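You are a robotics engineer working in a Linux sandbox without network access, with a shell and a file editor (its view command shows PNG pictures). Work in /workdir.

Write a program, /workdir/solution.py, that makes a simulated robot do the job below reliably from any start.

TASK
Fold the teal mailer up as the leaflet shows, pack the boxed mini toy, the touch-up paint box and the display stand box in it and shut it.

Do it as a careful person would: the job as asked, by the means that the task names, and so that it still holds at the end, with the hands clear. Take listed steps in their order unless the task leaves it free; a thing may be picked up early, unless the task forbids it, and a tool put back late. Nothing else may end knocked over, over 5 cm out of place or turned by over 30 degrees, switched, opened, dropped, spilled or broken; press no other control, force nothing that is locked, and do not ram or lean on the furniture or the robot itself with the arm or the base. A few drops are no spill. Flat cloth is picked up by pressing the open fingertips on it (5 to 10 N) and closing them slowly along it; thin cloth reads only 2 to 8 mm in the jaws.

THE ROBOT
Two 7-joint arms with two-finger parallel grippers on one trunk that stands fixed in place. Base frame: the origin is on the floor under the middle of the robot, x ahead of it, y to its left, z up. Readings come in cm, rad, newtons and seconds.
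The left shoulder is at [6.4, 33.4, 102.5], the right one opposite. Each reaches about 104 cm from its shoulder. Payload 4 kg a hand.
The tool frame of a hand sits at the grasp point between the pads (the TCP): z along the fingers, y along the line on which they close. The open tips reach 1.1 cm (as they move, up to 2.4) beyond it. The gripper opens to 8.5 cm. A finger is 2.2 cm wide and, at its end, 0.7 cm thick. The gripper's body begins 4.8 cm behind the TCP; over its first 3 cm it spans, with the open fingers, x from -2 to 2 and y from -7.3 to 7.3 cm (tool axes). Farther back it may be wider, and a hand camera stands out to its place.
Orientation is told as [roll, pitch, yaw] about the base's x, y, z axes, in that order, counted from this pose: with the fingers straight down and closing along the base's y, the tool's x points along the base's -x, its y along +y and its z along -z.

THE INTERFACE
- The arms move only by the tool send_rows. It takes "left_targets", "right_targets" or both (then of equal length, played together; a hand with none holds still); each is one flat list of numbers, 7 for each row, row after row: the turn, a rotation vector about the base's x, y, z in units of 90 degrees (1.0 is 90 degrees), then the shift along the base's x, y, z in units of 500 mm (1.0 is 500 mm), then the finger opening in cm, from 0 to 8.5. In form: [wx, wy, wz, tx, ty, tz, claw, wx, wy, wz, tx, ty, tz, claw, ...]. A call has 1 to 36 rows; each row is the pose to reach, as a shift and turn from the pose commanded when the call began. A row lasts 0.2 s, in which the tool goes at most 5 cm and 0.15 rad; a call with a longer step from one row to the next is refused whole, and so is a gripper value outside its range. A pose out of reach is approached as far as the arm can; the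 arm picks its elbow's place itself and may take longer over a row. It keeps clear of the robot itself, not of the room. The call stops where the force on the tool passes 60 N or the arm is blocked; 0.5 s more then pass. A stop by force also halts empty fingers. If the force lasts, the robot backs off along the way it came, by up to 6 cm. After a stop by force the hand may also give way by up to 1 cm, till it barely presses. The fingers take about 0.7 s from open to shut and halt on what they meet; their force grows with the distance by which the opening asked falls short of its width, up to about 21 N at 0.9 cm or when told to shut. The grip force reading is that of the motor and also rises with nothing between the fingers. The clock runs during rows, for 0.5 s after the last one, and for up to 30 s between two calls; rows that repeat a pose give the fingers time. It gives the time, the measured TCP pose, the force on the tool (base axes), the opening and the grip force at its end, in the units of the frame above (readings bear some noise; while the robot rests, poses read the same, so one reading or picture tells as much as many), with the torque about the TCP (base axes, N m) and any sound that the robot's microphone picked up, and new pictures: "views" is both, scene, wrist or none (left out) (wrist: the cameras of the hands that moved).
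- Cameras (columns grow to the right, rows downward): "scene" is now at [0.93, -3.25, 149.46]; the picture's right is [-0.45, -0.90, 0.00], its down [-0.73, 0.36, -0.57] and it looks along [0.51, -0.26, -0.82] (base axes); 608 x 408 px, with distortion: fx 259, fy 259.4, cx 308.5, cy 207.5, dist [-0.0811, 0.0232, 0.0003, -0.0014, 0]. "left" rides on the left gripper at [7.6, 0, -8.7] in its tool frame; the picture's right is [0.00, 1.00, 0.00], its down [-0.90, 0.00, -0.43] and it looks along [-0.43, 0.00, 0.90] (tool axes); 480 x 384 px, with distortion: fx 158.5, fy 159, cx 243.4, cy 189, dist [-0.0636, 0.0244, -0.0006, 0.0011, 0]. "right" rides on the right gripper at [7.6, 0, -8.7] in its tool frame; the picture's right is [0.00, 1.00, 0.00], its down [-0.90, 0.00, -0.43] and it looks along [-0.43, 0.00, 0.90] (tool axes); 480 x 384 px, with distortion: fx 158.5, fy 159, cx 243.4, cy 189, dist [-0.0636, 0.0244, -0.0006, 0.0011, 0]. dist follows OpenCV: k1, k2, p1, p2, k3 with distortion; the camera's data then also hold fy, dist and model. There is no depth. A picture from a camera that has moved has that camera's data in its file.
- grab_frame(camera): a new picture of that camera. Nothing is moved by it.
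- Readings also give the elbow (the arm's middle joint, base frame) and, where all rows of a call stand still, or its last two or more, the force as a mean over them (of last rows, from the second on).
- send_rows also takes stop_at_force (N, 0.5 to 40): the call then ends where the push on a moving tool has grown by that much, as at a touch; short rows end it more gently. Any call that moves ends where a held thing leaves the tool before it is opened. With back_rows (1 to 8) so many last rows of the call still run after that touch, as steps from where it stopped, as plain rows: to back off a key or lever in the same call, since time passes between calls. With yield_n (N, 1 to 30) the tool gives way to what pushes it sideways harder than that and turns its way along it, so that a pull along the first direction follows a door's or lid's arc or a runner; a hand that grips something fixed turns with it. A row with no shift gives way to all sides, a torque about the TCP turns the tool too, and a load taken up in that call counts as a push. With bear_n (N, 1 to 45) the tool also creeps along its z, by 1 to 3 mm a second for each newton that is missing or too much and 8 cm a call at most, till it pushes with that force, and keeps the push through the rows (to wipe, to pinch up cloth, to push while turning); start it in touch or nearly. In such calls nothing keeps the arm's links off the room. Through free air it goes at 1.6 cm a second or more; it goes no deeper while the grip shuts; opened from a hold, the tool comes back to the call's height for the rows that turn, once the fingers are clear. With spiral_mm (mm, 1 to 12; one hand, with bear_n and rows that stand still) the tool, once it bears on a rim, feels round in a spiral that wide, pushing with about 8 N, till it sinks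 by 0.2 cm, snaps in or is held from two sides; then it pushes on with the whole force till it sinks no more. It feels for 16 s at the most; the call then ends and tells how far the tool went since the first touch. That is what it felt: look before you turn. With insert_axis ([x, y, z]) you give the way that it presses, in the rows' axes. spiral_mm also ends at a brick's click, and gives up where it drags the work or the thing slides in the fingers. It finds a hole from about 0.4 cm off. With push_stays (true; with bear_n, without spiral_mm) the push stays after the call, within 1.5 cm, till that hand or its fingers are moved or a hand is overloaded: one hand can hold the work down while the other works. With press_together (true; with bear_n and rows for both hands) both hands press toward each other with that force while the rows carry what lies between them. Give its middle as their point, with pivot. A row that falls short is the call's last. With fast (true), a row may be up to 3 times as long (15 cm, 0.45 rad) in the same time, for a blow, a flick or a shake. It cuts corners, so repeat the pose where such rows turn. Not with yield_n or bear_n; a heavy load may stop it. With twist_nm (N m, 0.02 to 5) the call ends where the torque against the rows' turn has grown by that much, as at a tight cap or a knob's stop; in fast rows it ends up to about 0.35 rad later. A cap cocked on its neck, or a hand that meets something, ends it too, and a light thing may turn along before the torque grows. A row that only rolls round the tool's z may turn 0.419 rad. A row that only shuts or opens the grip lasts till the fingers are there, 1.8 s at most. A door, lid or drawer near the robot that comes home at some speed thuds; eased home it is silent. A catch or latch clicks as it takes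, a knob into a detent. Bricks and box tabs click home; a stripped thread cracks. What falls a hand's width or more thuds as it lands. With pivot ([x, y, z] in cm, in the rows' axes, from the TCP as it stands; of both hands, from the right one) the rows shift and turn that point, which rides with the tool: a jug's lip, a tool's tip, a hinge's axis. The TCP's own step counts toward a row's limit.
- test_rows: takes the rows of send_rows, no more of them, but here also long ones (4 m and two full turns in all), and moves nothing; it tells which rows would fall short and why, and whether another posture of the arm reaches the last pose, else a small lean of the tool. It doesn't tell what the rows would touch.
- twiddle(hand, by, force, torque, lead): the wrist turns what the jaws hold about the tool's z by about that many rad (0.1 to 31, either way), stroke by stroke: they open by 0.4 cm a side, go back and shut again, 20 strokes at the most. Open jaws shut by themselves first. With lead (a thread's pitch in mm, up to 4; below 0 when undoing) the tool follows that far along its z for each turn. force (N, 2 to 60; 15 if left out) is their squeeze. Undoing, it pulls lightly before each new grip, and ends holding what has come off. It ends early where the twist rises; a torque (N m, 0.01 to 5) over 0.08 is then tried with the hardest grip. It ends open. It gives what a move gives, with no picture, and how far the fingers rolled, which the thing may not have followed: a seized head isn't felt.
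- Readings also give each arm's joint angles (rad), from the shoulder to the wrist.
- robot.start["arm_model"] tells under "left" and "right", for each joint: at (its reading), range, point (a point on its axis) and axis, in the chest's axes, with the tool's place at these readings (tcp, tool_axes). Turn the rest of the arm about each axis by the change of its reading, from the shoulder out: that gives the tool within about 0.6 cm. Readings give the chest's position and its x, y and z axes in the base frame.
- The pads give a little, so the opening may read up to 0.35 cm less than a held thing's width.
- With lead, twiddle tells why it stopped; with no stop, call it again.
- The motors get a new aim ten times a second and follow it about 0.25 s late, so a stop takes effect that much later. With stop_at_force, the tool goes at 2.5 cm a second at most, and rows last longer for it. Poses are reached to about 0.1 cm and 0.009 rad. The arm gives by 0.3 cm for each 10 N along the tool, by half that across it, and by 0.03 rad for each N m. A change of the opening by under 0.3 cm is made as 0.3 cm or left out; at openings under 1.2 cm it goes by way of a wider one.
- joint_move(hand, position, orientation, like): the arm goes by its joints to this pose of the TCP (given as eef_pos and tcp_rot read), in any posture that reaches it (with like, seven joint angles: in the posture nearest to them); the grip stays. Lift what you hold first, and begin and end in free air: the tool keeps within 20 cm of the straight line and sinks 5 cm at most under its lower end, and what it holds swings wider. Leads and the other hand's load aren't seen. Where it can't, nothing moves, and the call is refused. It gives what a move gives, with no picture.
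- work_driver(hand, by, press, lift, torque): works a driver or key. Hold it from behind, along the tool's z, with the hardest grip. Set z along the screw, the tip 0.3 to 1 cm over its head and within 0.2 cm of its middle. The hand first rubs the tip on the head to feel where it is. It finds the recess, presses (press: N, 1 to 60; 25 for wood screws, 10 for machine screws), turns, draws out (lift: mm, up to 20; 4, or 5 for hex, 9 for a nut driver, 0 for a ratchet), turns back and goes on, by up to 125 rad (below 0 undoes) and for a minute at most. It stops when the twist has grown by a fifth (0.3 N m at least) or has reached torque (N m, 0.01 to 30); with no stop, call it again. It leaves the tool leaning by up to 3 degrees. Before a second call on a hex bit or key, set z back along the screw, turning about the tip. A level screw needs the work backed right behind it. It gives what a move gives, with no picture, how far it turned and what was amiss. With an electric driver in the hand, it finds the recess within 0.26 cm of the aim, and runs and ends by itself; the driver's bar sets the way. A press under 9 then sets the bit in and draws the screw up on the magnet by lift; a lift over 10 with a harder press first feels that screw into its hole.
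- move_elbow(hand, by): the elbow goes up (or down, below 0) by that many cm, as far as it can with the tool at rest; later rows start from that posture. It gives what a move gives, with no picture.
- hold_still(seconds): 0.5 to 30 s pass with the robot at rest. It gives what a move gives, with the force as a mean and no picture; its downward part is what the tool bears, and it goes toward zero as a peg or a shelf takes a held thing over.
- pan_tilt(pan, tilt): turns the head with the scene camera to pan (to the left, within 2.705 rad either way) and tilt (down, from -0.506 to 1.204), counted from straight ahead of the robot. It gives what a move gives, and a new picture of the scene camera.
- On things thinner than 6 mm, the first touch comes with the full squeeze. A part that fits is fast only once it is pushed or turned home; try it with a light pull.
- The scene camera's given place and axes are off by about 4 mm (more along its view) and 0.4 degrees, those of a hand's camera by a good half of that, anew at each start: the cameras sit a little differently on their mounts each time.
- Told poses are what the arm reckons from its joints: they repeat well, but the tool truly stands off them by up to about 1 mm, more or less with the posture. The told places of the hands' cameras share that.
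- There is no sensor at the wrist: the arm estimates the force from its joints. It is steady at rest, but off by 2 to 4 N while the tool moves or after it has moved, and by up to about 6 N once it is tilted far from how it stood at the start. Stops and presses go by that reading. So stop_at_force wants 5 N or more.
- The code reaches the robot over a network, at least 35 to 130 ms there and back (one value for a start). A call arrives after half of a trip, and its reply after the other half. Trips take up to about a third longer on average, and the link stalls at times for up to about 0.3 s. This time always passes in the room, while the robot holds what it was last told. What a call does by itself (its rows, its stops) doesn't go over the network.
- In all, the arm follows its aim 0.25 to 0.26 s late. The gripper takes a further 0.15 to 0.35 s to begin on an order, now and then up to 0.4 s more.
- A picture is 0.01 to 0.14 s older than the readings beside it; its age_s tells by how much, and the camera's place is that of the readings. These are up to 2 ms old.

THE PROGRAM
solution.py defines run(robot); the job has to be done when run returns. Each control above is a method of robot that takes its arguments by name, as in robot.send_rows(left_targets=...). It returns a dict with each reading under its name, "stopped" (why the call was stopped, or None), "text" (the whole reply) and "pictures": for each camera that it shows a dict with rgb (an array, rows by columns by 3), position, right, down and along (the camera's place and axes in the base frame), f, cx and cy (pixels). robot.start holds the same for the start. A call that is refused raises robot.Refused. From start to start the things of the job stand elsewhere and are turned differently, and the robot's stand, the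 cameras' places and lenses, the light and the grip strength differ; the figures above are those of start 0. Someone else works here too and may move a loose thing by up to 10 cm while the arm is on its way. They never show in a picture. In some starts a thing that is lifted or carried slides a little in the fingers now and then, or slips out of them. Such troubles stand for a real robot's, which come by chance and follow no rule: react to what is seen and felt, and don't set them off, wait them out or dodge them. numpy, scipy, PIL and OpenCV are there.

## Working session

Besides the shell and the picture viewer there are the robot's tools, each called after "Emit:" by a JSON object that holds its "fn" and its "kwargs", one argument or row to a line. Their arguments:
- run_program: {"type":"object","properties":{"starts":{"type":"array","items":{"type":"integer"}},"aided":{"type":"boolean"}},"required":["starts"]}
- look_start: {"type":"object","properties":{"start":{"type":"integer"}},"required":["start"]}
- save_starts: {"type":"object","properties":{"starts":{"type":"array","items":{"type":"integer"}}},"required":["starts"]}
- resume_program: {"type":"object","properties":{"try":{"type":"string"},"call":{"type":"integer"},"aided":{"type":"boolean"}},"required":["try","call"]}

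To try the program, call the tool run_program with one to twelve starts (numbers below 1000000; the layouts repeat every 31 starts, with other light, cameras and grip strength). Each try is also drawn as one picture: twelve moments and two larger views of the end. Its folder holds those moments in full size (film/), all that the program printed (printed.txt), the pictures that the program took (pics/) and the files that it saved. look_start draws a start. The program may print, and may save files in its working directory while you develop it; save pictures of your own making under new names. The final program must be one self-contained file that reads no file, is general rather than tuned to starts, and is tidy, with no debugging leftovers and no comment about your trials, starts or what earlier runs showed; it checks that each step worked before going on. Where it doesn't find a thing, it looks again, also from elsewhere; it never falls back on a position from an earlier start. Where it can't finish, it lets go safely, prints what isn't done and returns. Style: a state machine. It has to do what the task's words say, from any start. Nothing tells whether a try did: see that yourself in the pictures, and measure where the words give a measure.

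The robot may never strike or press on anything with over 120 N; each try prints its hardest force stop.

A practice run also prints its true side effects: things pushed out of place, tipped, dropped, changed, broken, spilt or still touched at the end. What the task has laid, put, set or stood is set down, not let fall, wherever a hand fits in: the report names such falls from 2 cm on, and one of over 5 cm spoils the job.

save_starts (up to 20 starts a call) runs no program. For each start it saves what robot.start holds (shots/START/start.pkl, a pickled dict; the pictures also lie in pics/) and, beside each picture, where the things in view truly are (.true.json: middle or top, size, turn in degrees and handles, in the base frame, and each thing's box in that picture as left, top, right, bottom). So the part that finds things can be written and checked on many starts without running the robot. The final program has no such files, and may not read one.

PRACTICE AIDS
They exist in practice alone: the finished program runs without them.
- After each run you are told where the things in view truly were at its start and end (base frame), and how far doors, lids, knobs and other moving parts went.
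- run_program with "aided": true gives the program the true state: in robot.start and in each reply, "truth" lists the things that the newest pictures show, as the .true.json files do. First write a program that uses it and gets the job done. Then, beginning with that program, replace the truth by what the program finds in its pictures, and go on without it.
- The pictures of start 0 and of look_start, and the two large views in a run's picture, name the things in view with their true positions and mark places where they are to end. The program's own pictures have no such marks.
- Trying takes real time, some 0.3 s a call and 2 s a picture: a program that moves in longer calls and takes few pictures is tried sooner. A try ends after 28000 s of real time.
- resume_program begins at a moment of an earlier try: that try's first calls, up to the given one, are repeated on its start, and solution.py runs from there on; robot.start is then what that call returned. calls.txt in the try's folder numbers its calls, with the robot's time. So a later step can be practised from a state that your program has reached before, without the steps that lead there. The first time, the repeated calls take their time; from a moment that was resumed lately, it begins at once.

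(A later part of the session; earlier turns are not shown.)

```bash
cd /workdir && sed -n 1,290p src/f_job.py
```

```text
# ---------------------------------------------------------------- the job

CREASE_RANGE = {'back': (0, 100), 'front': (0, 100), 'lid': (-20, 95), 'flap': (0, 120)}
SHUT_SIDE = ('outer', 'top', 'inner')


class Job:
    """A state machine. Each state first checks what was last seen: where its aim is met it names the
    next state, and otherwise it acts, looks again and stays."""

    TRIES = {'clear the way': 9, 'overhang': 6, 'ears': 8, 'side walls': 6, 'pack': 14, 'wings': 6}

    def __init__(self, robot):
        self.robot, self.hands = robot, Hands(robot)
        self.states = {'survey': self.survey, 'clear the way': self.clear_the_way, 'overhang': self.overhang,
                       'back crease': self.back_crease, 'front wall': self.front_wall,
                       'work place': self.work_place, 'back wall': self.back_wall, 'ears': self.ears,
                       'side walls': self.side_walls, 'pack': self.pack, 'lid place': self.lid_place,
                       'wings': self.wings, 'flap': self.flap, 'shut': self.shut}
        self.state, self.tries = 'survey', Counter()
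        self.frame = self.table = self.planner = self.correction = self.carried = None
        self.angles, self.loose = {}, []
        self.items, self.packed, self.locked = {}, [], []

    def run(self):
        while self.state != 'done':
            self.tries[self.state] += 1
            if self.tries[self.state] > self.TRIES.get(self.state, 4) + 1:
                names = list(self.states)
                print('Not done:', ', '.join(names[names.index(self.state):]))
                return
            try:
                self.state = self.states[self.state]() or self.state
            except (Trouble, self.robot.Refused) as trouble:
                print(f'{self.state}: {trouble}')
                self.recover()
        print('The mailer is folded, packed and shut.')

    def recover(self):
        for step in (self.put_down, self.let_go, self.look):
            try:
                step()
            except (Trouble, self.robot.Refused) as trouble:
                print(f'recovering: {trouble}')

    # ---- looking

    def view(self, camera='scene'):
        picture = self.robot.grab_frame(camera=camera)['pictures'][camera]
        return View(picture, self.hands.solids(), self.correction if camera == 'scene' else None)

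    def card(self, frame=None, angles=None):
        return np.vstack([cover(o) for o in mailer_outlines(frame or self.frame, self.angles if angles is None else angles)])

    def item_points(self, but=None):
        tops = [item.frame.to_base(cover(item_corners(item.size)[[1, 3, 7, 5]]) - (0, 0, drop))
                for name, item in self.items.items() if name != but for drop in (0, 1)]
        return np.vstack(tops + [np.zeros((0, 3))])

    def scenery(self, but=None):
        return np.vstack([self.card(), self.item_points(but)])

    def stand_by(self, sides=SIDES):
        for s in sorted(sides, key=lambda s: self.hands.sent[s].p[2]):
            goal = self.planner.look_pose(s, self.frame, self.card())
            if length(goal.p - self.hands.sent[s].p) > 2.5 or self.hands.sent[s].w:
                self.travel(s, goal)
            self.hands.unwind(s)

    def look(self):
        """Brings both hands aside, and finds the mailer and the angles of its loose creases."""
        for _ in range(3):
            if self.angles.get('rocked'):
                self.settle()
            self.stand_by()
            views = [self.view(camera) for camera in ('scene', 'right', 'left')]
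            if not self.measure(views):
                shifts = product(*[(0, -4, 4, -8, 8, -12, 12)] * 2, (0, -15, 15, -30, 30))
                self.frame = search_mailer(views[0], [self.frame.moved(*shift) for shift in shifts], self.angles,
                                           self.table.leaflet)
                self.measure(views)
            elif not self.angles.get('rocked'):
                return views
        raise Trouble('the mailer does not look as it should')

    def settle(self):
        """Presses the base of a blank that has rocked back onto its lid down again."""
        pin = max((pin_base(s) for s in SIDES), key=lambda pin: min(
            3, self.planner.room(poses_of(pin), self.frame.origin, self.frame.yaw)[0]) - self.hands.sent[pin.side].p[2] / 50)
        touch = lowest_edge_at((*pin.point, 0), pin.R)
        self.approach(pin.side, raised(touch, 5), False)
        self.go(pin.side, [touch], 0.6)
        self.angles['rocked'] = 0
        self.lift(pin.side, 6)

    def measure(self, views):
        """Fits the mailer's place and its loose creases to the views; tells whether they agree with it."""
        matches = mailer_matches(views, self.frame, self.angles, self.table.leaflet, 9, 2)
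        frame, angles = self.frame, dict(self.angles)

        def score(change):
            return sum(m.score(mailer_outlines(frame, {**angles, **change})) for m in matches)
        for _ in range(2):
            if 10 < angles.get('back', 0) < 55:
                angles['rocked'] = max((0, 1), key=lambda rocked: score({'rocked': rocked}))
            for crease in self.loose:
                low, high = CREASE_RANGE.get(crease, (-10, 100))
                expected = self.angles.get(crease, 0)
                angles[crease] = max([expected] + list(range(low, high + 1, 10)),
                                     key=lambda a: score({crease: a}) - min(30, abs(a - expected)))
            frame, angles = fit_mailer(matches, frame, angles, self.loose)
        self.fit = matches[0].agreement(mailer_outlines(frame, angles))[0]
        if self.fit > 0.8:
            self.frame, self.angles = frame, angles
        return self.fit > 0.8

    def check_unmoved(self):
        matches = mailer_matches([self.view()], self.frame, self.angles, self.table.leaflet, 6, 2)
        frame = fit_mailer(matches, self.frame, self.angles)[0]
        fits = [matches[0].agreement(mailer_outlines(f, self.angles))[0] for f in (self.frame, frame)]
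        if fits[0] < 0.7 or (frame.apart(self.frame) > 1.5 and fits[1] > fits[0] + 0.03):
            raise Trouble('the mailer has moved')

    def on_the_table(self, point):
        return self.table.inside(point) > -25 and self.table.gap(point) > 0

    def find_items(self, views):
        """Finds the items that aren't packed yet, from other places too if need be."""
        missing = [name for name in ITEMS if name not in self.packed]
        for name in missing:
            self.items.pop(name, None)
        for swing in (0, 35, -35):
            if swing:
                for s in SIDES:
                    pose = self.planner.look_pose(s, self.frame, self.card())
                    pose = Pose(self.frame.origin + rz(swing * s) @ (pose.p - self.frame.origin) + (0, 0, 8), rz(swing * s) @ pose.R, 0)
                    if self.planner.hand_room(s, pose) > 0:
                        self.travel(s, pose)
                views = [self.view(camera) for camera in ('scene', 'right', 'left')]
            for name, view in product(list(missing), views):
                found = find_item(view, name, self.on_the_table) if name in missing else None
                if found and (found.in_sight > 0.85 or name not in self.items):
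                    self.items[name] = found
                    if found.in_sight > 0.85:
                        missing.remove(name)
            if not missing:
                return
        if any(name not in self.items for name in missing):
            raise Trouble('not in sight: ' + ', '.join(name for name in missing if name not in self.items))

    # ---- moving, in the mailer's frame

    def go(self, side, poses, step=1.3, frame=None, touch=None):
        return self.hands.move({side: [(frame or self.frame).place(pose) for pose in poses]}, step, touch)

    def travel(self, side, goal, room=2.0, but=None):
        """Takes a hand through free air to a goal; the other hand makes way first, if it is idle."""
        detours = list(self.frame.to_base([(25 * side, -4, 0), (18 * side, -16, 0), (25 * side, 14, 0)]))
        task = side, goal, self.scenery(but), self.table, detours, room
        shortfall, route = self.hands.plan(*task)
        if self.hands.sent[-side].p[2] > TABLE_Z + 12.5 and min(self.hands.other_arm_gap(side, pose) for pose in route) < 5:
            self.make_way(-side, route)
            shortfall, route = self.hands.plan(*task)
        self.hands.move({side: route})

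    def make_way(self, side, poses):
        """Takes a hand back, away from these poses of the other one."""
        points = np.vstack([hand_points(pose).reshape(-1, 3)[::7] for pose in poses] + [self.card()])
        goal = self.planner.aside(side, points)
        self.hands.move({side: self.hands.plan(side, goal, self.scenery(), self.table, [], 2.0)[1]})

    def approach(self, side, pose, check=True):
        """Goes to a pose by the mailer, and makes sure on the way that the mailer is still there."""
        if check:
            self.travel(side, self.frame.place(raised(pose, max(3, 10 - pose.p[2]))))
            self.check_unmoved()
        self.travel(side, self.frame.place(pose))

    def lift(self, side, height):
        pose = self.hands.sent[side]
        self.hands.move({side: [raised(pose, max(0, TABLE_Z + height - pose.p[2]))]})

    def let_go(self):
        for s in SIDES:
            if self.hands.sent[s].p[2] < TABLE_Z + 25:
                self.hands.grip(s, min(8.5, max(self.hands.sent[s].w, self.hands.read(s, 'gripper_width') + 2)))
                self.hands.move({s: [raised(self.hands.sent[s], 7)]}, 1.5)

    def pin(self, pin):
        """Presses the card down. An arm that presses slips away from its shoulder, so it aims back toward it."""
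        touch = lowest_edge_at((*pin.point, 0.8), pin.R)
        self.approach(pin.side, touch)
        home = (self.frame.from_base(self.hands.arms[pin.side].shoulder) - touch.p) * (1, 1, 0)
        pressed = touch._replace(p=touch.p + 0.2 * pin.depth * home / length(home) - (0, 0, 0.55 + pin.depth))
        self.go(pin.side, [pressed], 0.6)
        if self.hands.force(pin.side)[2] < 8 * pin.depth - 3:
            raise Trouble('the finger bears on nothing')

    def stroke(self, stroke, expected, step=1.3):
        self.approach(stroke.side, stroke.out[0], False)
        self.go(stroke.side, stroke.out[1:], step)
        self.hands.wait(stroke.seconds)
        self.go(stroke.side, stroke.back, 2)
        self.angles.update(expected)

    def around_front_wall(self, side, lean):
        """Open fingers on either side of the front wall, as it leans."""
        return on_front_wall(side, 4.5, -6.25 - 5 * cos(self.angles['front']), lean)

    def hold_front_wall(self, side, lean=36):
        around, grip = self.around_front_wall(side, lean), on_front_wall(side, lean=lean)
        self.approach(side, raised(around, 4.5))
        self.go(side, [around, grip._replace(p=(around.p + grip.p) / 2, w=1.5), grip], 2)
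        if not 0.15 < self.hands.grip(side, 0) < 0.8:
            raise Trouble('the front wall is not in the fingers')

    def release_front_wall(self, side, lean=36):
        around = self.around_front_wall(side, lean)
        self.go(side, [around] * 4 + [raised(around, 6)], 2)

    def carry_mailer(self, place):
        """Slides the mailer to a place by its front wall."""
        way = way_between(self.frame, place)
        side, lean = max(product(SIDES, (0, 18, 36)), key=lambda how: min(
            [self.planner.hand_room(how[0], frame.place(on_front_wall(how[0], lean=how[1]))) for frame in way] + [6]) - how[1] / 50)
        grip = on_front_wall(side, lean=lean)
        self.make_way(-side, [frame.place(grip) for frame in way])
        self.hold_front_wall(side, lean)
        self.hands.move({side: [frame.place(raised(grip, 0.2)) for frame in way] + [place.place(grip)]}, 1.0)
        self.frame = place
        self.release_front_wall(side, lean)
        self.look()

    # ---- handling the items

    def pick(self, name, grasp):
        """Takes an item up, after a last look at it from close by."""
        item, side = self.items[name], grasp.side
        hover = grasp.pose._replace(p=grasp.pose.p - 4 * grasp.pose.R[:, 2] + (0, 0, 1.5))
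        self.travel(side, item.frame.place(hover), but=name)
        sights = [find_item(self.view(camera), name, lambda p: length(p - item.frame.origin) < 16)
                  for camera in (HAND[side], 'scene')]
        sights = [found for found in sights if found and found.in_sight > 0.6]
        if not sights or min(length(found.frame.origin - item.frame.origin) for found in sights) > 1.5:
            raise Trouble(f'the {name} has moved')
        if self.go(side, [grasp.pose], 1, item.frame, touch=8):
            raise Trouble(f'the fingers met something by the {name}')
        if not grasp.width - 0.55 < self.hands.grip(side, grasp.width - 0.9) < grasp.width + 0.3:
            raise Trouble(f'the {name} is not in the fingers')
        self.carried = side, grasp
        del self.items[name]
        self.hands.move({side: [raised(self.hands.sent[side], 3.2)]}, 1)

    def carry(self, goal):
        side, grasp = self.carried
        self.travel(side, goal._replace(w=self.hands.sent[side].w), 4.0)
        if self.hands.read(side, 'gripper_width') < grasp.width - 0.6:
            raise Trouble('the item has slipped out of the fingers')

    def put_down(self, floor=0.0, spare=2.0):
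        """Lowers what is carried, straight down, till it stands, and lets go of it."""
        if self.carried:
            (side, grasp), self.carried = self.carried, None
            pose = self.hands.sent[side]
            if self.hands.read(side, 'gripper_width') > grasp.width - 0.6:
                self.hands.move({side: [raised(pose, TABLE_Z + floor + grasp.pose.p[2] - 0.1 - pose.p[2])]}, 0.6, touch=7)
            self.hands.grip(side, min(8.5, grasp.width + spare))
            self.hands.move({side: [raised(self.hands.sent[side], 3)]}, 1)

    def park(self, name, keep_out, mailer):
        """Sets an item down where it is out of the way and can be packed from."""
        item, others = self.items[name], [item for other, item in self.items.items() if other != name]
        later = np.vstack([self.card(mailer, WALLS_UP), self.item_points(name)])
        grasp, place = self.planner.parking(item, others, keep_out, mailer, self.scenery(name), later)
        if not grasp:
            return False
        self.pick(name, grasp)
        self.carry(place.place(raised(square(grasp.pose), 3.2)))
        self.put_down()
        self.items[name] = item._replace(frame=place)
        return True

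    # ---- the states

    def survey(self):
        """Finds the blank, the table and the items, and tunes the head's camera to those of the hands."""
        view = self.view()
        self.frame = find_blank(view)
```

```bash
cd /workdir && sed -n 290,570p src/f_job.py
```

```text
        self.frame = find_blank(view)
        for pan in (0, -0.7, 0.7):
            if not self.frame:
                self.hands.take_in(self.robot.pan_tilt(pan=pan, tilt=0.9))
                view = self.view()
                self.frame = find_blank(view)
        if not self.frame:
            raise Trouble('the mailer is not in sight')
        self.table = Table(view, self.frame)
        self.planner = Planner(self.hands.arms, self.table)
        self.correction = None
        views = self.look()
        seen, self.frame = (fit_mailer(mailer_matches(part, self.frame, {}, self.table.leaflet, 4, 3), self.frame, {})[0]
                            for part in (views[:1], views[1:]))
        self.correction = seen, self.frame
        views[0] = self.view()
        self.table = self.planner.table = Table(views[0], self.frame)
        self.find_items(views)
        return 'clear the way'

    def outlines_of_items(self):
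        return {name: item.frame.to_base(cover(item_corners(item.size)[[0, 2, 6, 4]], 3)) for name, item in self.items.items()}

    def walls_place(self, start, cost):
        def room(origins, yaw):
            return np.minimum(self.planner.wall_room(origins, yaw), np.maximum(self.planner.lid_room(origins, yaw), 0) + 2.5)
        return self.planner.work_place(start, room, [(c, cost) for c in self.outlines_of_items().values()])

    def clear_the_way(self):
        """While the blank is still flat, moves the items that would be run over or be hard to reach later."""
        if len(self.items) < len(ITEMS):
            self.find_items(self.look())
        outlines = self.outlines_of_items()
        edge = self.planner.edge_place(self.frame, outlines.values())[0]
        place = self.walls_place(edge, 1.2)

        def keep_out(points):
            return np.min([footprint_gap(way_between(self.frame, edge), FLAT_PARTS, points),
                           footprint_gap(way_between(edge, place), LOW_PARTS, points) - 1,
                           footprint_gap([place], WORK_PARTS, points)], axis=0)
        for name in sorted(self.items, key=lambda n: length(self.items[n].frame.origin)):
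            later = np.vstack([self.card(place, WALLS_UP), self.item_points(name)])
            if keep_out(outlines[name]).min() < -0.3 or self.planner.packing_grasp(self.items[name], place, later)[0] < 0.3:
                if self.tries[self.state] < self.TRIES[self.state] and self.park(name, keep_out, place):
                    self.find_items(self.look())
                    return None
        return 'overhang'

    def overhang(self):
        """Drags the blank till its front sticks out over the table's edge."""
        place, side = self.planner.edge_place(self.frame, self.outlines_of_items().values())
        if self.planner.short_of_edge(self.frame, side) < 0.3 and place.apart(self.frame) < 3:
            return 'back crease'
        shift = (place.origin - self.frame.origin) * 1.2
        pin = max((pin_for_drag(s) for s in SIDES), key=lambda p: self.planner.room(
            poses_of(p), [self.frame.origin, place.origin], self.frame.yaw).min())
        self.stand_by([-pin.side])
        self.pin(pin)
        pose = self.hands.sent[pin.side]
        self.hands.move({pin.side: [pose._replace(p=pose.p + shift)]}, 0.8)
        self.frame = place
        self.lift(pin.side, 4)
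        self.look()
        return None

    def front_side(self):
        return max(SIDES, key=lambda s: min(self.planner.room_for(front_work, s, self.frame.origin, self.frame.yaw)[0], 3)
                   - 4 * max(0, self.planner.short_of_edge(self.frame, s)))

    def back_crease(self):
        """Breaks the back crease, so that the lid stands off the table and a finger can get under it."""
        self.loose, s = ['back'], self.front_side()
        if self.planner.short_of_edge(self.frame, s) > 1:
            return 'overhang'
        if self.angles.get('back', 0) > 17:
            return 'front wall'
        self.pin(pin_back_wall(-s))
        self.stroke(swing_stroke(s), {})
        self.lift(-s, 8)
        self.angles.update({'back': 30, 'rocked': 1})
        self.look()
        return None

    def front_wall(self):
        self.loose, s = ['front', 'back'], self.front_side()
        if self.angles.get('front', 0) > 66:
            return 'work place'
        if self.angles.get('front', 0) < 25 and self.planner.short_of_edge(self.frame, s) > 1:
            return 'overhang'
        self.pin(pin_base(-s))
        self.stroke(front_stroke(s), {'front': 78}, 1.0)
        self.lift(-s, 9)
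        self.look()
        return None

    def work_place(self):
        """Turns the blank so that each hand can work on its own side."""
        place, frame = self.walls_place(self.frame, 6), self.frame
        now, best = (self.planner.wall_room(f.origin, f.yaw)[0] for f in (frame, place))
        if now > min(best, 3) - 1:
            return 'back wall'
        self.carry_mailer(place)
        return None

    def back_wall(self):
        self.loose, s = ['back', 'front'], self.planner.best_side(back_work, self.frame)
        if self.angles['back'] > (82 if self.tries[self.state] < 4 else 76):
            return 'ears'
        self.pin(pin_side(-s))
        self.stroke(back_stroke(s, self.angles['back'], 153 + 4 * self.tries[self.state]), {'back': 87}, 1.8)
        self.lift(-s, 5)
        self.look()
        return None

    def ears(self):
        for s in SIDES:
            walls = [wall for wall in ('back', 'front') if self.angles.get((wall + ' ear', s), 0) < 62]
            if walls:
                self.loose = [(wall + ' ear', s) for wall in walls] + ['back', 'front']
                self.pin(pin_side(-s))
                for wall in walls:
                    self.stroke(ear_stroke(s, wall), {(wall + ' ear', s): 85})
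                self.lift(-s, 5)
                self.look()
                return None
        return 'side walls'

    def side_walls(self):
        """Rolls each side's strip up and over the ears, till its tabs click into the base."""
        if len(self.locked) == 2:
            return 'pack'
        s = -self.locked[0] if self.locked else -1
        self.loose = [('outer', s), 'back', 'front']
        if not self.locked and self.angles['back'] < 86:
            self.pin(pin_side(s))
            self.stroke(nudge_stroke(-s, self.angles['back']), {})
            self.lift(s, 5)
            self.stand_by([-s, s])
        self.stand_by([s])
        self.hold_front_wall(-s)
        under, lifting, standing, rolling = side_wall_paths(s)
        angle, pivot = (9.5, 9.4) if self.locked else (7, 22.5)
        self.approach(s, under[0], False)
        self.go(-s, [tipped(-s, angle, pivot)], 0.5)
        self.go(s, under[1:])
        self.hands.move({-s: [self.frame.place(tipped(-s, a, pivot)) for a in (angle / 2, 0)],
                         s: [self.frame.place(pose) for pose in lifting]}, 1.0)
        self.go(s, standing, 1.5)
        self.go(s, rolling, 0.9)
        self.angles.update({(part, s): 90 for part in SHUT_SIDE})
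        if self.lock(s):
            self.locked.append(s)
            self.angles.update({'front': 90, 'back': 89, ('front ear', s): 90, ('back ear', s): 90})
        self.lift(s, 10)
        self.release_front_wall(-s)
        self.look()
        return None

    def lock(self, s):
        """Pinches and rocks the rolled wall, then presses on its top; tells whether its tabs clicked."""
        clicks = self.hands.clicks
        for _ in range(3):
            self.go(s, [on_side_wall(s, 0)])
            for _ in range(5):
                if self.hands.read(s, 'gripper_width') > 1.2:
                    self.hands.wait(2.5)
            if self.hands.clicks == clicks:
                self.go(s, [on_side_wall(s, 0, rock) for rock in (16, 16, 16, 0, 0)], 0.4)
            self.hands.grip(s, 3)
            self.go(s, [raised(on_side_wall(s, 3), 6.5), over_side_wall(s, 8)], 2)
            self.go(s, [over_side_wall(s, 6.9), over_side_wall(s, 5.6)], 0.5)
            self.hands.wait(1.5)
            self.go(s, [over_side_wall(s, 8)])
            if self.hands.clicks > clicks:
                return True
            self.go(s, [raised(on_side_wall(s, 5), 6.5), on_side_wall(s, 5)], 2)
        return False

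    def pack(self):
        """Sets the two low boxes in and slides them to the sides, then sets the toy between them."""
        self.loose = ['lid']
        todo = [name for name in list(ITEMS)[::-1] if name not in self.packed]
        if not todo:
            return 'lid place'
        name = todo[0]
        self.find_items(self.look())
        grasp = self.planner.packing_grasp(self.items[name], self.frame, self.scenery(name))[1]
        if not grasp:
            if not self.park(name, lambda points: footprint_gap([self.frame], ((14, -8, 10),), points), self.frame):
                raise Trouble(f'there is no way to take the {name}')
            return None
        s, item, way = grasp.side, self.items[name], (1, -1, 0)[len(self.packed)]
        low = grasp.pose.p[2] + 2 * HALF_CARD
        self.pick(name, grasp)
        self.carry(self.frame.place(in_mailer(17 * s, low + 3, 0)._replace(p=vec(17 * s, -2, low + 3))))
        self.check_unmoved()
        width = self.hands.sent[s].w
        self.go(s, [in_mailer(x, z, width) for x, z in ((16 * s, low + 7.6), (2.2 * way, low + 7.6), (2.2 * way, low + 2.5))], 2)
        self.put_down(2 * HALF_CARD, 0.7 if way else 0.4)
        if way:
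            self.go(s, [in_mailer(-1.6 * way, low + 3, 0)] * 4 + [in_mailer(-1.6 * way, 1.0, 0)])
            self.go(s, [in_mailer(2.0 * way, 1.0, 0), in_mailer(1.2 * way, 1.0, 0)], 0.5)
        self.lift(s, 10)
        self.packed.append(name)
        return None

    def lid_place(self):
        self.look()
        if self.planner.lid_room(self.frame.origin, self.frame.yaw)[0] > 1:
            return 'wings'
        place = self.planner.work_place(self.frame, self.planner.lid_room, [])
        if place.apart(self.frame) < 2.5:
            return 'wings'
        self.carry_mailer(place)
        return None

    def wings(self):
        for s in SIDES:
            if self.angles.get(('wing', s), 0) < 72:
                self.loose = [('wing', s), 'lid']
                self.hold_front_wall(-s)
                self.stroke(wing_stroke(s), {('wing', s): 83})
                self.release_front_wall(-s)
                self.look()
                return None
        return 'flap'

    def flap(self):
        self.loose, s = ['flap', 'lid'], self.planner.best_side(flap_work, self.frame)
        if self.angles.get('flap', 0) > 38:
            return 'shut'
        self.hold_front_wall(-s)
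        lid = self.angles.get('lid', 0) + self.angles['back'] - 90
        self.approach(s, flap_grip(s, lid, 0, 5, 8), False)
        self.go(s, [flap_grip(s, lid, 0, 5), flap_grip(s, 0, 0)], 2)
        if self.hands.grip(s, 0) < 0.15:
            raise Trouble('the flap is not in the fingers')
        self.go(s, flap_path(s))
        self.hands.wait(4)
        self.go(s, [flap_grip(s, -3, 75), flap_grip(s, 0, 57)])
        self.hands.grip(s, 4)
        self.go(s, [flap_grip(s, 0, 57, 4, 9)], 2)
        self.angles['flap'] = 54
        self.stand_by([s])
        self.release_front_wall(-s)
        self.look()
        return None

    def shut(self):
        self.loose, s = ['lid', 'flap'], self.planner.best_side(tuck_work, self.frame)
        if self.angles.get('lid', 0) > 84:
            return 'done'
        self.approach(-s, on_side_top(-s, 8))
        self.go(-s, [on_side_top(-s, 5.9)], 0.5)
        lowering, entering, pressing = tuck_paths(s)
        self.approach(s, lowering[0], False)
        self.go(s, lowering[1:], 1.0)
        self.go(s, entering, 0.6)
        self.go(s, pressing[:1])
        self.go(s, pressing[1:], 0.5)
        self.hands.wait(5)
        self.angles.update({'lid': 90, 'flap': 90, ('wing', 1): 89, ('wing', -1): 89})
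        self.loose = ['lid']
        self.lift(s, 14)
        self.lift(-s, 12)
        self.look()
        return None


WALLS_UP = {'front': 90, 'back': 89, **{(part, s): 90 for s in SIDES for part in ('front ear', 'back ear') + SHUT_SIDE}}


def run(robot):
    Job(robot).run()
```

```bash
cd /workdir && cat src/b_vision.py; cat src/d_plan.py
```

```text
# ---------------------------------------------------------------- seeing

def swell(mask, radius):
    return cv2.dilate(mask.astype(np.uint8), np.ones((2 * radius + 1,) * 2, np.uint8)) > 0


def blobs(mask):
    """The connected parts of a mask, largest first."""
    _, labels, stats, _ = cv2.connectedComponentsWithStats(mask.astype(np.uint8))
    return [labels == i + 1 for i in np.argsort(-stats[1:, cv2.CC_STAT_AREA])[:12]]


class View:
    """A picture freed of distortion, with its camera and the part of it that the robot may hide."""

    def __init__(self, picture, robot_boxes, correction=None):
        self.K = vec((picture['f'], 0, picture['cx']), (0, picture.get('fy', picture['f']), picture['cy']), (0, 0, 1))
        self.position = vec(picture['position'])
        self.axes = vec(picture['right'], picture['down'], picture['along'])
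        if correction:
            seen, true = correction
            self.position = true.to_base(seen.from_base(self.position))
            self.axes = self.axes @ seen.R @ true.R.T
        rgb = cv2.undistort(np.ascontiguousarray(picture['rgb'], np.uint8), self.K, vec(picture.get('dist', [0] * 5)))
        self.rgb = cv2.GaussianBlur(rgb.astype(np.float32), (0, 0), 0.6)
        self.hue, self.saturation, self.value = cv2.split(cv2.cvtColor(self.rgb / 255, cv2.COLOR_RGB2HSV))
        self.hidden = self.region(robot_boxes) | swell(self.value < 0.17, 1)

    def project(self, points):
        local = (points - self.position) @ self.axes.T
        local[..., 2] = np.maximum(local[..., 2], 0.5)
        return (local @ self.K.T)[..., :2] / local[..., 2:]

    def lift(self, mask, height=0.0):
        """Where the pixels of a mask lie, if they show something at this height over the table."""
        rays = np.c_[columns, rows, np.ones(len(rows))] @ np.linalg.inv(self.K).T @ self.axes
        rays = rays[rays[:, 2] < -0.1]
        return self.position + rays * ((TABLE_Z + height - self.position[2]) / rays[:, 2:])

    def region(self, solids):
        """The pixels that these convex solids, given by their corners, cover."""
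        mask = np.zeros(self.value.shape, np.uint8)
        for corners in solids:
            if ((corners - self.position) @ self.axes[2]).min() > 1.5:
                cv2.fillConvexPoly(mask, cv2.convexHull(np.round(self.project(corners)).astype(np.int32)), 1)
        return mask > 0

    def teal(self):
        red, green, blue = cv2.split(self.rgb)
        return (green - red > 0.14 * (green + red) + 2) & (blue > red)

    def wood(self):
        return (self.hue > 22) & (self.hue < 44) & (self.saturation > 0.44) & (self.value > 0.4) & ~self.hidden

    def mailer_weights(self, leaflet=None):
        """For each pixel, from 1 (shows the mailer) through 0 (can't tell) to -1 (doesn't)."""
        teal = self.teal()
        shade = self.rgb[..., 1] - self.rgb[..., 0]
        high, low = (f(shade, np.ones((5, 5), np.uint8)) for f in (cv2.dilate, cv2.erode))
        ramp = np.clip((2 * shade - high - low) / (high - low + 1) * 1.5, -1, 1)
        weights = np.where(swell(teal, 1) & swell(~teal, 2), ramp, 2.0 * teal - 1)
        weights[self.hidden & (weights < 0)] = 0
        if leaflet is not None:
            weights[self.region([leaflet]) & (weights > 0)] *= 0.25
        return weights.astype(np.float32)

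    def item_colour(self, name):
        """The pixels of an item's colour, which is judged against the wood of the table."""
        wood = self.wood()
        hue, saturation = (np.median(c[wood]) if wood.sum() > 200 else usual
                           for c, usual in ((self.hue, 32), (self.saturation, 0.57)))
        if name == 'touch-up paint box':
            return (self.hue > 250) & (self.hue < 335) & (self.saturation > 0.2) & (self.value > 0.15)
        if name == 'display stand box':
            return (self.hue > hue + 6.5) & (self.hue < 66) & (self.saturation > saturation - 0.12) & (self.value > 0.3)
        redder = (self.saturation - saturation) / 0.2 + np.minimum((hue - self.hue) / 6, 1)
        return (self.hue > 8) & (self.hue < hue - 1) & (redder > 0.95) & (self.value > 0.3)


class Match:
    """Scores outlines in space by how well they cover what a view shows of a thing."""

    def __init__(self, view, weights, around, zoom):
        self.view, self.zoom = view, zoom
        pixels, size = view.project(around), vec(weights.shape[::-1])
        self.corner = np.clip(pixels.min(axis=0) - 4, 0, size - 2).astype(int)
        end = np.clip(pixels.max(axis=0) + 4, self.corner + 2, size).astype(int)
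        crop = weights[self.corner[1]:end[1], self.corner[0]:end[0]]
        self.weights = cv2.resize(crop, None, fx=zoom, fy=zoom, interpolation=cv2.INTER_LINEAR)

    def draw(self, outlines):
        mask = np.zeros(self.weights.shape, np.uint8)
        pixels = (self.view.project(np.vstack(outlines)) - self.corner + 0.5) * self.zoom - 0.5
        pixels = np.round(np.clip(pixels, -5000, 5000) * 16).astype(np.int32)
        for part in np.split(pixels, np.cumsum([len(o) for o in outlines])[:-1]):
            cv2.fillConvexPoly(mask, cv2.convexHull(part), 1, cv2.LINE_8, 4)
        return mask

    def score(self, outlines):
        mask = self.draw(outlines)
        return cv2.mean(self.weights, mask)[0] * cv2.countNonZero(mask) / self.zoom ** 2

    def agreement(self, outlines):
        """Shared area over joint area of the outlines and the thing seen, and how much of them is in sight."""
        mask, seen = self.draw(outlines) > 0, self.weights > 0.1
        shared = (mask & seen).sum()
        wrong = (mask & (self.weights < -0.3)).sum() + (~mask & (self.weights > 0.3)).sum()
        return shared / max(1, shared + wrong), (mask & (np.abs(self.weights) > 0.1)).sum() / max(1, mask.sum())


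def climb(score, start, steps, rounds=(1, 0.25)):
    """The values near the given ones that score best."""
    best, steps = vec(start), vec(steps)
    for size in rounds:
        simplex = np.vstack([np.zeros(len(best)), np.eye(len(best))]) * size
        best = best + steps * minimize(lambda x: -score(best + steps * x), simplex[0], method='Nelder-Mead',
                                       options=dict(initial_simplex=simplex, xatol=0.03, fatol=0.5,
                                                    maxfev=70 * len(best))).x
    return best


def mailer_outlines(frame, angles):
    return [frame.to_base(outline) for outline in fold(angles).values()]


def mailer_matches(views, frame, angles, leaflet, room, zoom):
    points = np.vstack(list(fold(angles).values()))
    around = frame.to_base(box_corners(points.min(axis=0) - (room, room, 0), points.max(axis=0) + room))
    return [Match(view, view.mailer_weights(leaflet), around, zoom) for view in views]


def fit_mailer(matches, frame, angles, creases=(), fixed=False):
    """Refines the mailer's place, unless it is fixed, and the angles of the named creases."""
    def state(values):
        place = frame if fixed else Frame(*values[len(creases):])
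        return place, {**angles, **dict(zip(creases, values))}

    def score(values):
        outlines = mailer_outlines(*state(values))
        return sum(m.score(outlines) for m in matches) - 0.5 * np.sum(((values - start) / steps) ** 2)

    start = vec([angles.get(c, 0) for c in creases] + [frame.x, frame.y, frame.yaw] * (not fixed))
    steps = vec([6] * len(creases) + [0.8, 0.8, 3] * (not fixed))
    return state(climb(score, start, steps))


def search_mailer(view, frames, angles, leaflet):
    """The best of many places for the mailer, refined."""
    matches = mailer_matches([view], frames[0], angles, leaflet, 35, 1)
    shape = list(fold(angles).values())
    ranked = sorted(frames, key=lambda f: -matches[0].score([f.to_base(o) for o in shape]))
    fits = [fit_mailer(matches, frame, angles)[0] for frame in ranked[:3]]
    return max(fits, key=lambda f: matches[0].score(mailer_outlines(f, angles)))


def find_blank(view):
    """The flat blank's place, wherever it is in the view, or None."""
    parts = blobs(view.teal())
    if not parts or parts[0].sum() < 1500:
        return None
    x, y, _ = view.lift(parts[0]).mean(axis=0)
    frames = [Frame(x + dx, y + dy, yaw).moved(0, -4.5)
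              for yaw in range(-180, 180, 10) for dx, dy in product((0, -4, 4), repeat=2)]
    frame = search_mailer(view, frames, {}, None)
    match = Match(view, np.minimum(view.mailer_weights(), 1.0 * swell(parts[0], 2)).astype(np.float32),
                  np.vstack(mailer_outlines(frame, {})), 1)
    fit, in_sight = match.agreement(mailer_outlines(frame, {}))
    return frame if fit > 0.8 and in_sight > 0.4 else None


class Table:
    """The wooden table and the leaflet on it, in a frame at its front left corner."""

    THICKNESS = 2.5
    LEAFLET_WIDTH, LEAFLET_DEPTH, LEAFLET_HEIGHT, LEAFLET_LEAN = 42, 15.5, 28.5, 17

    def __init__(self, view, blank):
        near = swell(view.region(mailer_outlines(blank, {})), 4)
        wood = cv2.morphologyEx(view.wood().astype(np.uint8), cv2.MORPH_OPEN, np.ones((3, 3), np.uint8))
        parts = [part for part in blobs(wood) if (part & near).any()]
        if not parts:
            raise Trouble('the table is not in sight')
        points = view.lift(np.any(parts, axis=0))
        points = points[length(points - blank.origin) < 65]
        self.frame = Frame(0, 0, self.heading(points, blank.yaw))
        local, eye = self.frame.from_base(points), self.frame.from_base(view.position)
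        low, high = np.percentile(local, (0.1, 99.9), axis=0)
        low += np.maximum(low - eye, 0) * self.THICKNESS / eye[2]
        high -= np.maximum(eye - high, 0) * self.THICKNESS / eye[2]
        self.frame = self.frame.moved(*low[:2])
        self.width, self.depth = (high - low)[:2]
        self.find_leaflet(view)

    @staticmethod
    def heading(points, near):
        """The heading for which the most of the table's outline runs along the front and the sides."""
        hull = cv2.convexHull(points[:, :2].astype(np.float32))[:, 0]
        rim = np.vstack([np.linspace(a, b, int(length(b - a) * 2) + 1) for a, b in zip(hull, np.roll(hull, -1, 0))])

        def support(yaw):
            x, y = (rim @ rz(yaw)[:2, :2]).T
            return np.exp(-np.min([x - x.min(), x.max() - x, y - y.min(), y.max() - y], axis=0)).sum()
        return max(near + np.arange(-45, 45, 0.5), key=support)

    def find_leaflet(self, view):
        """The leaflet is a board that leans back; it shows white where the table would show wood."""
        def board(x, foot, height):
            return self.frame.to_base([(x + end * self.LEAFLET_WIDTH / 2, foot + along * sin(self.LEAFLET_LEAN),
                                        along * cos(self.LEAFLET_LEAN)) for end in SIDES for along in (0, height)])

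        def score(values):
            return match.score([board(*values, self.LEAFLET_HEIGHT)]) - 2 * abs(values[0] - self.width / 2) - 2 * values[1]
        wood = view.wood()
        white = (view.saturation < 0.33) & (view.value > 0.8 * np.median(view.value[wood])) & ~view.hidden
        top = self.frame.to_base(box_corners((0, 0, 0), (self.width, self.depth, 0)))
        match = Match(view, ((1.0 * white - wood) * view.region([top])).astype(np.float32), top, 2)
        start = max(product(self.width / 2 + np.arange(-6, 7, 2), self.depth * np.arange(0.6, 0.9, 0.02)), key=score)
        self.leaflet_x, self.leaflet_foot = climb(score, start, (1, 1))
        self.leaflet = board(self.leaflet_x, self.leaflet_foot - 1, self.LEAFLET_HEIGHT + 2)

    def inside(self, points):
        """How far points lie inside the table's free top."""
        x, y, _ = np.moveaxis(self.frame.from_base(points), -1, 0)
        return np.min([x, self.width - x, y, self.leaflet_foot + 8 - y], axis=0)

    def gap(self, points):
        """How far points are from the leaflet and from the wall behind the table."""
        x, y, z = np.moveaxis(self.frame.from_base(points) - (self.leaflet_x, self.leaflet_foot, 0), -1, 0)
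        outside = np.stack([np.abs(x) - self.LEAFLET_WIDTH / 2, z * sin(self.LEAFLET_LEAN) - y * cos(self.LEAFLET_LEAN),
                            z - self.LEAFLET_HEIGHT], axis=-1)
        return np.minimum(box_distance(outside, -100, 0), self.LEAFLET_DEPTH - y) - 0.7


Found = namedtuple('Found', 'frame size quality in_sight')


def find_item(view, name, allowed, floor=0.0):
    """Where an item lies in a view, among the places that pass the test 'allowed'; or None."""
    colour = view.item_colour(name)
    mask = cv2.morphologyEx(colour.astype(np.uint8), cv2.MORPH_CLOSE, np.ones((3, 3), np.uint8)) > 0
    width, depth, height = ITEMS[name]
    results = []
    for blob in blobs(mask):
        points = view.lift(blob, floor + height / 2)
        if len(points) < 20 or not allowed(points.mean(axis=0)):
            continue
        x, y, _ = points.mean(axis=0)
        solid = np.zeros(blob.shape, np.uint8)
        cv2.fillConvexPoly(solid, cv2.convexHull(cv2.findNonZero(blob.astype(np.uint8))), 1)
        weights = cv2.GaussianBlur(np.where(view.hidden, solid, 2.0 * solid - 1).astype(np.float32), (0, 0), 0.7)
        match = Match(view, weights, Frame(x, y, 0).to_base(box_corners((-8, -8, 0), (8, 8, 6))), 3)
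        for size, doubt in (((width, depth, height), 1), ((height, depth, width), 0.85)):
            corners = item_corners(size) + (0, 0, floor)

            def outline(values):
                blur = np.clip(values[3], -0.15, 0.35) * np.sign(corners - corners.mean(axis=0))
                return [Frame(*values[:3]).to_base(corners + blur)]

            def score(values):
                return match.score(outline(values))
            best = climb(score, max(((x, y, yaw, 0.1) for yaw in range(0, 180, 10)), key=score), (0.6, 0.6, 10, 0.15))
            fit, in_sight = match.agreement(outline(best))
            results.append(Found(Frame(*best[:3]), size, fit * doubt, in_sight))
    best = max(results, key=lambda found: found.quality * found.in_sight, default=None)
    return best if best and best.quality > 0.55 else None


# ---------------------------------------------------------------- planning

# Boxes around the blank, (half width, least y, greatest y), and around it and the fingers that fold it.
LOW_PARTS = ((23, -6.2, 6.2), (14.7, -12.4, 12.4))
FLAT_PARTS = LOW_PARTS + ((13.6, 0, 24), (7.7, 0, 30))
WORK_PARTS = LOW_PARTS + ((27, -1.5, 1.5), (17, -10, 12.4))

ARMS_APART = 14

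Grasp = namedtuple('Grasp', 'side pose width')


def footprint_gap(frames, parts, points):
    """For each point, its least distance from these parts of the mailer at any of these places."""
    return np.min([box_distance(frame.from_base(points)[..., :2], (-x, y0), (x, y1))
                   for frame in frames for x, y0, y1 in parts], axis=0)


def way_between(start, end):
    return [start.toward(end, share) for share in np.linspace(0, 1, int(start.apart(end, 23) / 5) + 2)]


class Planner:
    """Chooses places for the mailer and the items, and the hands that work on them."""

    def __init__(self, arms, table):
        self.arms, self.table, self.known = arms, table, {}

    def room(self, poses, origins, yaw):
        """For each place of a frame: by how much these (side, pose) are in reach, clear of the leaflet,
        and away from under the other arm."""
        R, origins = rz(yaw), np.atleast_2d(origins)[:, None]
        wrists = vec([wrist_of(pose) for _, pose in poses]) @ R.T + origins
        cameras = vec([pose.p + pose.R @ (5, 0, -12) for _, pose in poses]) @ R.T + origins
        sides = vec([side for side, _ in poses])
        rooms = [self.table.gap(wrists) - 6, self.table.gap(cameras) - 6]
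        for s in set(sides):
            arm, own = self.arms[s], wrists[:, sides == s]
            span, other = (own.mean(axis=1, keepdims=True) - arm.shoulder)[..., :2], (wrists[:, sides != s] - arm.shoulder)[..., :2]
            share = np.clip((other * span).sum(axis=-1) / length(span) ** 2, 0, 1)
            rooms += [arm.margin(own), (length(other - share[..., None] * span) - ARMS_APART) / 2]
        return np.hstack(rooms).min(axis=1)

    def room_for(self, work, side, origins, yaw):
        if (work, side) not in self.known:
            self.known[work, side] = work(side)
        return self.room(self.known[work, side], origins, yaw)

    def either(self, work, origins, yaw):
        return np.maximum(*(self.room_for(work, s, origins, yaw) for s in SIDES))

    def best_side(self, work, frame):
        return max(SIDES, key=lambda s: self.room_for(work, s, frame.origin, frame.yaw)[0])

    def support(self, points, origins, yaw):
        points = np.c_[points, np.zeros(len(points))] @ rz(yaw).T + np.atleast_2d(origins)[:, None]
        return self.table.inside(points).min(axis=1)

    def wall_room(self, origins, yaw):
        resting = list(product((-9.3, 9.3), (-6.2, 6.2))) + [(-19.8, 0), (19.8, 0)]
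        return np.min([self.room_for(wall_work, 0, origins, yaw), self.either(back_work, origins, yaw),
                       2 * self.support(resting, origins, yaw) - 3], axis=0)

    def lid_room(self, origins, yaw):
        resting = list(product((-9.3, 9.3), (-6.2, 6.2)))
        return np.min([self.room_for(wing_work, s, origins, yaw) for s in SIDES]
                      + [self.either(work, origins, yaw) for work in (flap_work, tuck_work)]
                      + [2 * self.support(resting, origins, yaw) - 2], axis=0)

    def work_place(self, start, room, items):
        """The place on the table with the best room that is near the start and disturbs few items."""
        table, ranked = self.table, []
        grid = list(product(np.arange(12, table.width - 11, 2), np.arange(7, 32, 2), [0]))
        origins = table.frame.to_base(grid)
        for yaw in start.yaw + np.arange(-110, 111, 5):
            if abs(wrap(yaw - table.frame.yaw)) < 80:
                score = np.minimum(room(origins, yaw), 4) - 0.04 * length(origins - start.origin) - 0.02 * abs(yaw - start.yaw)
                ranked += [(score[i], Frame(*origins[i, :2], yaw)) for i in np.argsort(-score)[:25]]
        ranked = sorted(ranked, key=lambda entry: -entry[0])[:120]
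        return max(ranked, key=lambda entry: entry[0] - sum(
            cost for corners, cost in items if self.in_the_way(start, entry[1], corners)))[1]

    @staticmethod
    def in_the_way(start, end, corners):
        return min(footprint_gap(way_between(start, end), LOW_PARTS, corners).min(),
                   footprint_gap([end], WORK_PARTS, corners).min()) < 1.0

    def short_of_edge(self, frame, side):
        """How much farther the blank has to stick out over the table's front for a finger to get under it."""
        return self.table.frame.from_base(frame.to_base([(5 * side + dx, -9.8, 0) for dx in (-1.5, 1.5)]))[:, 1].max()

    def edge_place(self, start, items):
        """Where along the table's front the blank is to overhang, and the hand that goes under it."""
        options = []
        for side, slide in product(SIDES, np.arange(-30, 31, 2)):
            short = self.short_of_edge(start, side)
            shift = self.table.frame.R @ (slide, np.clip(0, -short - 3, -short - 0.6), 0)
            frame = Frame(start.x + shift[0], start.y + shift[1], start.yaw)
            room = min(self.room_for(front_work, side, frame.origin, frame.yaw)[0],
                       self.support([(-5 * side, 3), (-4 * side, 10.2), (0, 20)], frame.origin, frame.yaw)[0] - 1.5)
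            upset = sum(footprint_gap(way_between(start, frame)[1:], FLAT_PARTS, c).min() < 0.5 for c in items)
            options.append((min(room, 4) - 0.1 * length(shift) - upset, frame, side))
        return max(options, key=lambda option: option[0])[1:]

    def look_pose(self, side, frame, scenery):
        """A pose beside the mailer from which the hand's camera sees it and the head's view stays free."""
        beside = bearing(frame.origin) - 100 * side

        def at(way):
            return Pose(frame.origin + vec(22 * cos(way), 22 * sin(way), 17), aim(way + 180, way, 38), 0)

        def score(way):
            room = min(self.room([(side, at(way))], (0, 0, 0), 0)[0], hand_gap(at(way), scenery), 5)
            return room - 0.06 * abs(way - beside)
        return at(max(beside + np.arange(-60, 61, 6), key=score))

    def aside(self, side, points):
        """A pose near a hand's own shoulder that keeps clear of these points."""
        poses = [Pose(vec(x, -side * y, TABLE_Z + 27), aim(side * 45), 0) for x, y in ((38, 36), (33, 42), (30, 50))]
        return max(poses, key=lambda pose: min(hand_gap(pose, points), 8))

    def grasps(self, item, leans, scenery, any_way=False):
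        """The ways to take an item, in its own frame, that are in reach and clear: (room, grasp), best first."""
        options = []
        headings = range(0, 360, 90) if any_way else (90, 270)
        for side, heading, lean in product(SIDES, headings, leans):
            width = item.size[0] if heading % 180 else item.size[1]
            for skew, spare in product((0, -14, 14) if any_way else (0,), (3.5, 2, 1)):
                low = max(0.3 + 1.1 * sin(lean), item.size[2] - 1.3)
                pose = Pose(vec(0, 0, low), aim(heading + skew, heading + skew + 180, lean), min(8.5, width + spare))
                room = self.hand_room(side, item.frame.place(pose))
                if room > -1 and pose.w > width + 0.9 + abs(skew) / 20:
                    room = min(room, 4 * hand_gap(item.frame.place(pose), scenery), 3)
                    penalty = abs(skew) / 20 + 0.5 * (width > item.size[0]) + 0.3 * (3.5 - spare) + lean / 100
                    penalty += length(item.frame.origin - self.arms[side].shoulder) / 12
                    options.append((room - penalty, room, Grasp(side, pose, width)))
        return [option[1:] for option in sorted(options, key=lambda option: -option[0]) if option[1] > 0]

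    def hand_room(self, side, pose):
        """The room of one pose in the base frame; the camera must not point at the arm's own shoulder."""
        home = bearing(self.arms[side].shoulder - wrist_of(pose))
        return min(self.room([(side, pose)], (0, 0, 0), 0)[0], (abs(wrap(unaim(pose.R)[0] - home)) - 35) / 5)

    def packing_grasp(self, item, mailer, scenery):
        """(room, grasp) of the best way to take an item so that it can go straight into the mailer."""
        for room, grasp in self.grasps(item, (22,), scenery):
            inside = min(self.hand_room(grasp.side, mailer.place(in_mailer(x, z, 4)))
                         for x, z in ((-2.5, 1), (2.5, 1), (0, 10)))
            if inside > 0:
                return min(room, inside), grasp
        return -1, None

    def parking(self, item, others, keep_out, mailer, scenery, later):
        """(grasp, place) to set an item down out of the way, where it can be packed from later; or None.
        The scenery is what stands about now, 'later' what will when the item is packed."""
        table, corners = self.table, cover(item_corners(item.size)[[0, 2, 6, 4]], 3)
        spots = table.frame.to_base(list(product(np.arange(3, table.width, 2), np.arange(3, table.depth, 2), [0])))

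        def free(points):
            return np.min([keep_out(points), table.inside(points), table.gap(points)]
                          + [length(points - other.frame.origin) - 5 for other in others], axis=0)
        space = free(spots) - 3
        order = [i for i in np.argsort(0.04 * length(spots - item.frame.origin) - np.minimum(space, 4)) if space[i] > -1]
        options, grasps = [], self.grasps(item, (0, 22, 32, 40, 48), scenery, True)
        for side in SIDES:
            shoulder = self.arms[side].shoulder
            near = [spots[i] for i in order if length((spots[i] - shoulder)[:2]) < 78]
            for room, grasp in [option for option in grasps if option[1].side == side][:2]:
                found = []
                for spot, offset in product(near[:60:2], (0, -35, 35, -70, 70, 110, -110)):
                    place = Frame(*spot[:2], bearing(spot - shoulder) + offset - unaim(square(grasp.pose).R)[0])
                    pose = place.place(square(grasp.pose))
                    fit = min(self.hand_room(side, pose), free(place.to_base(corners)).min(), 3)
                    if fit > max([0] + found):
                        fit = min(fit, 4 * hand_gap(pose, scenery), self.packing_grasp(item._replace(frame=place), mailer, later)[0])
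                        found.append(fit)
                        options.append((fit + room / 2 - length(spot - shoulder) / 50, fit, grasp, place))
        return max((option for option in options if option[1] > 0.5), key=lambda option: option[0], default=(None,) * 4)[2:]


def square(pose):
    """A grasp pose, in the item's frame, once the jaws have turned the item square to them."""
    heading = unaim(pose.R)[0]
    return pose._replace(R=rz(round(heading / 90) * 90 - heading) @ pose.R)
```

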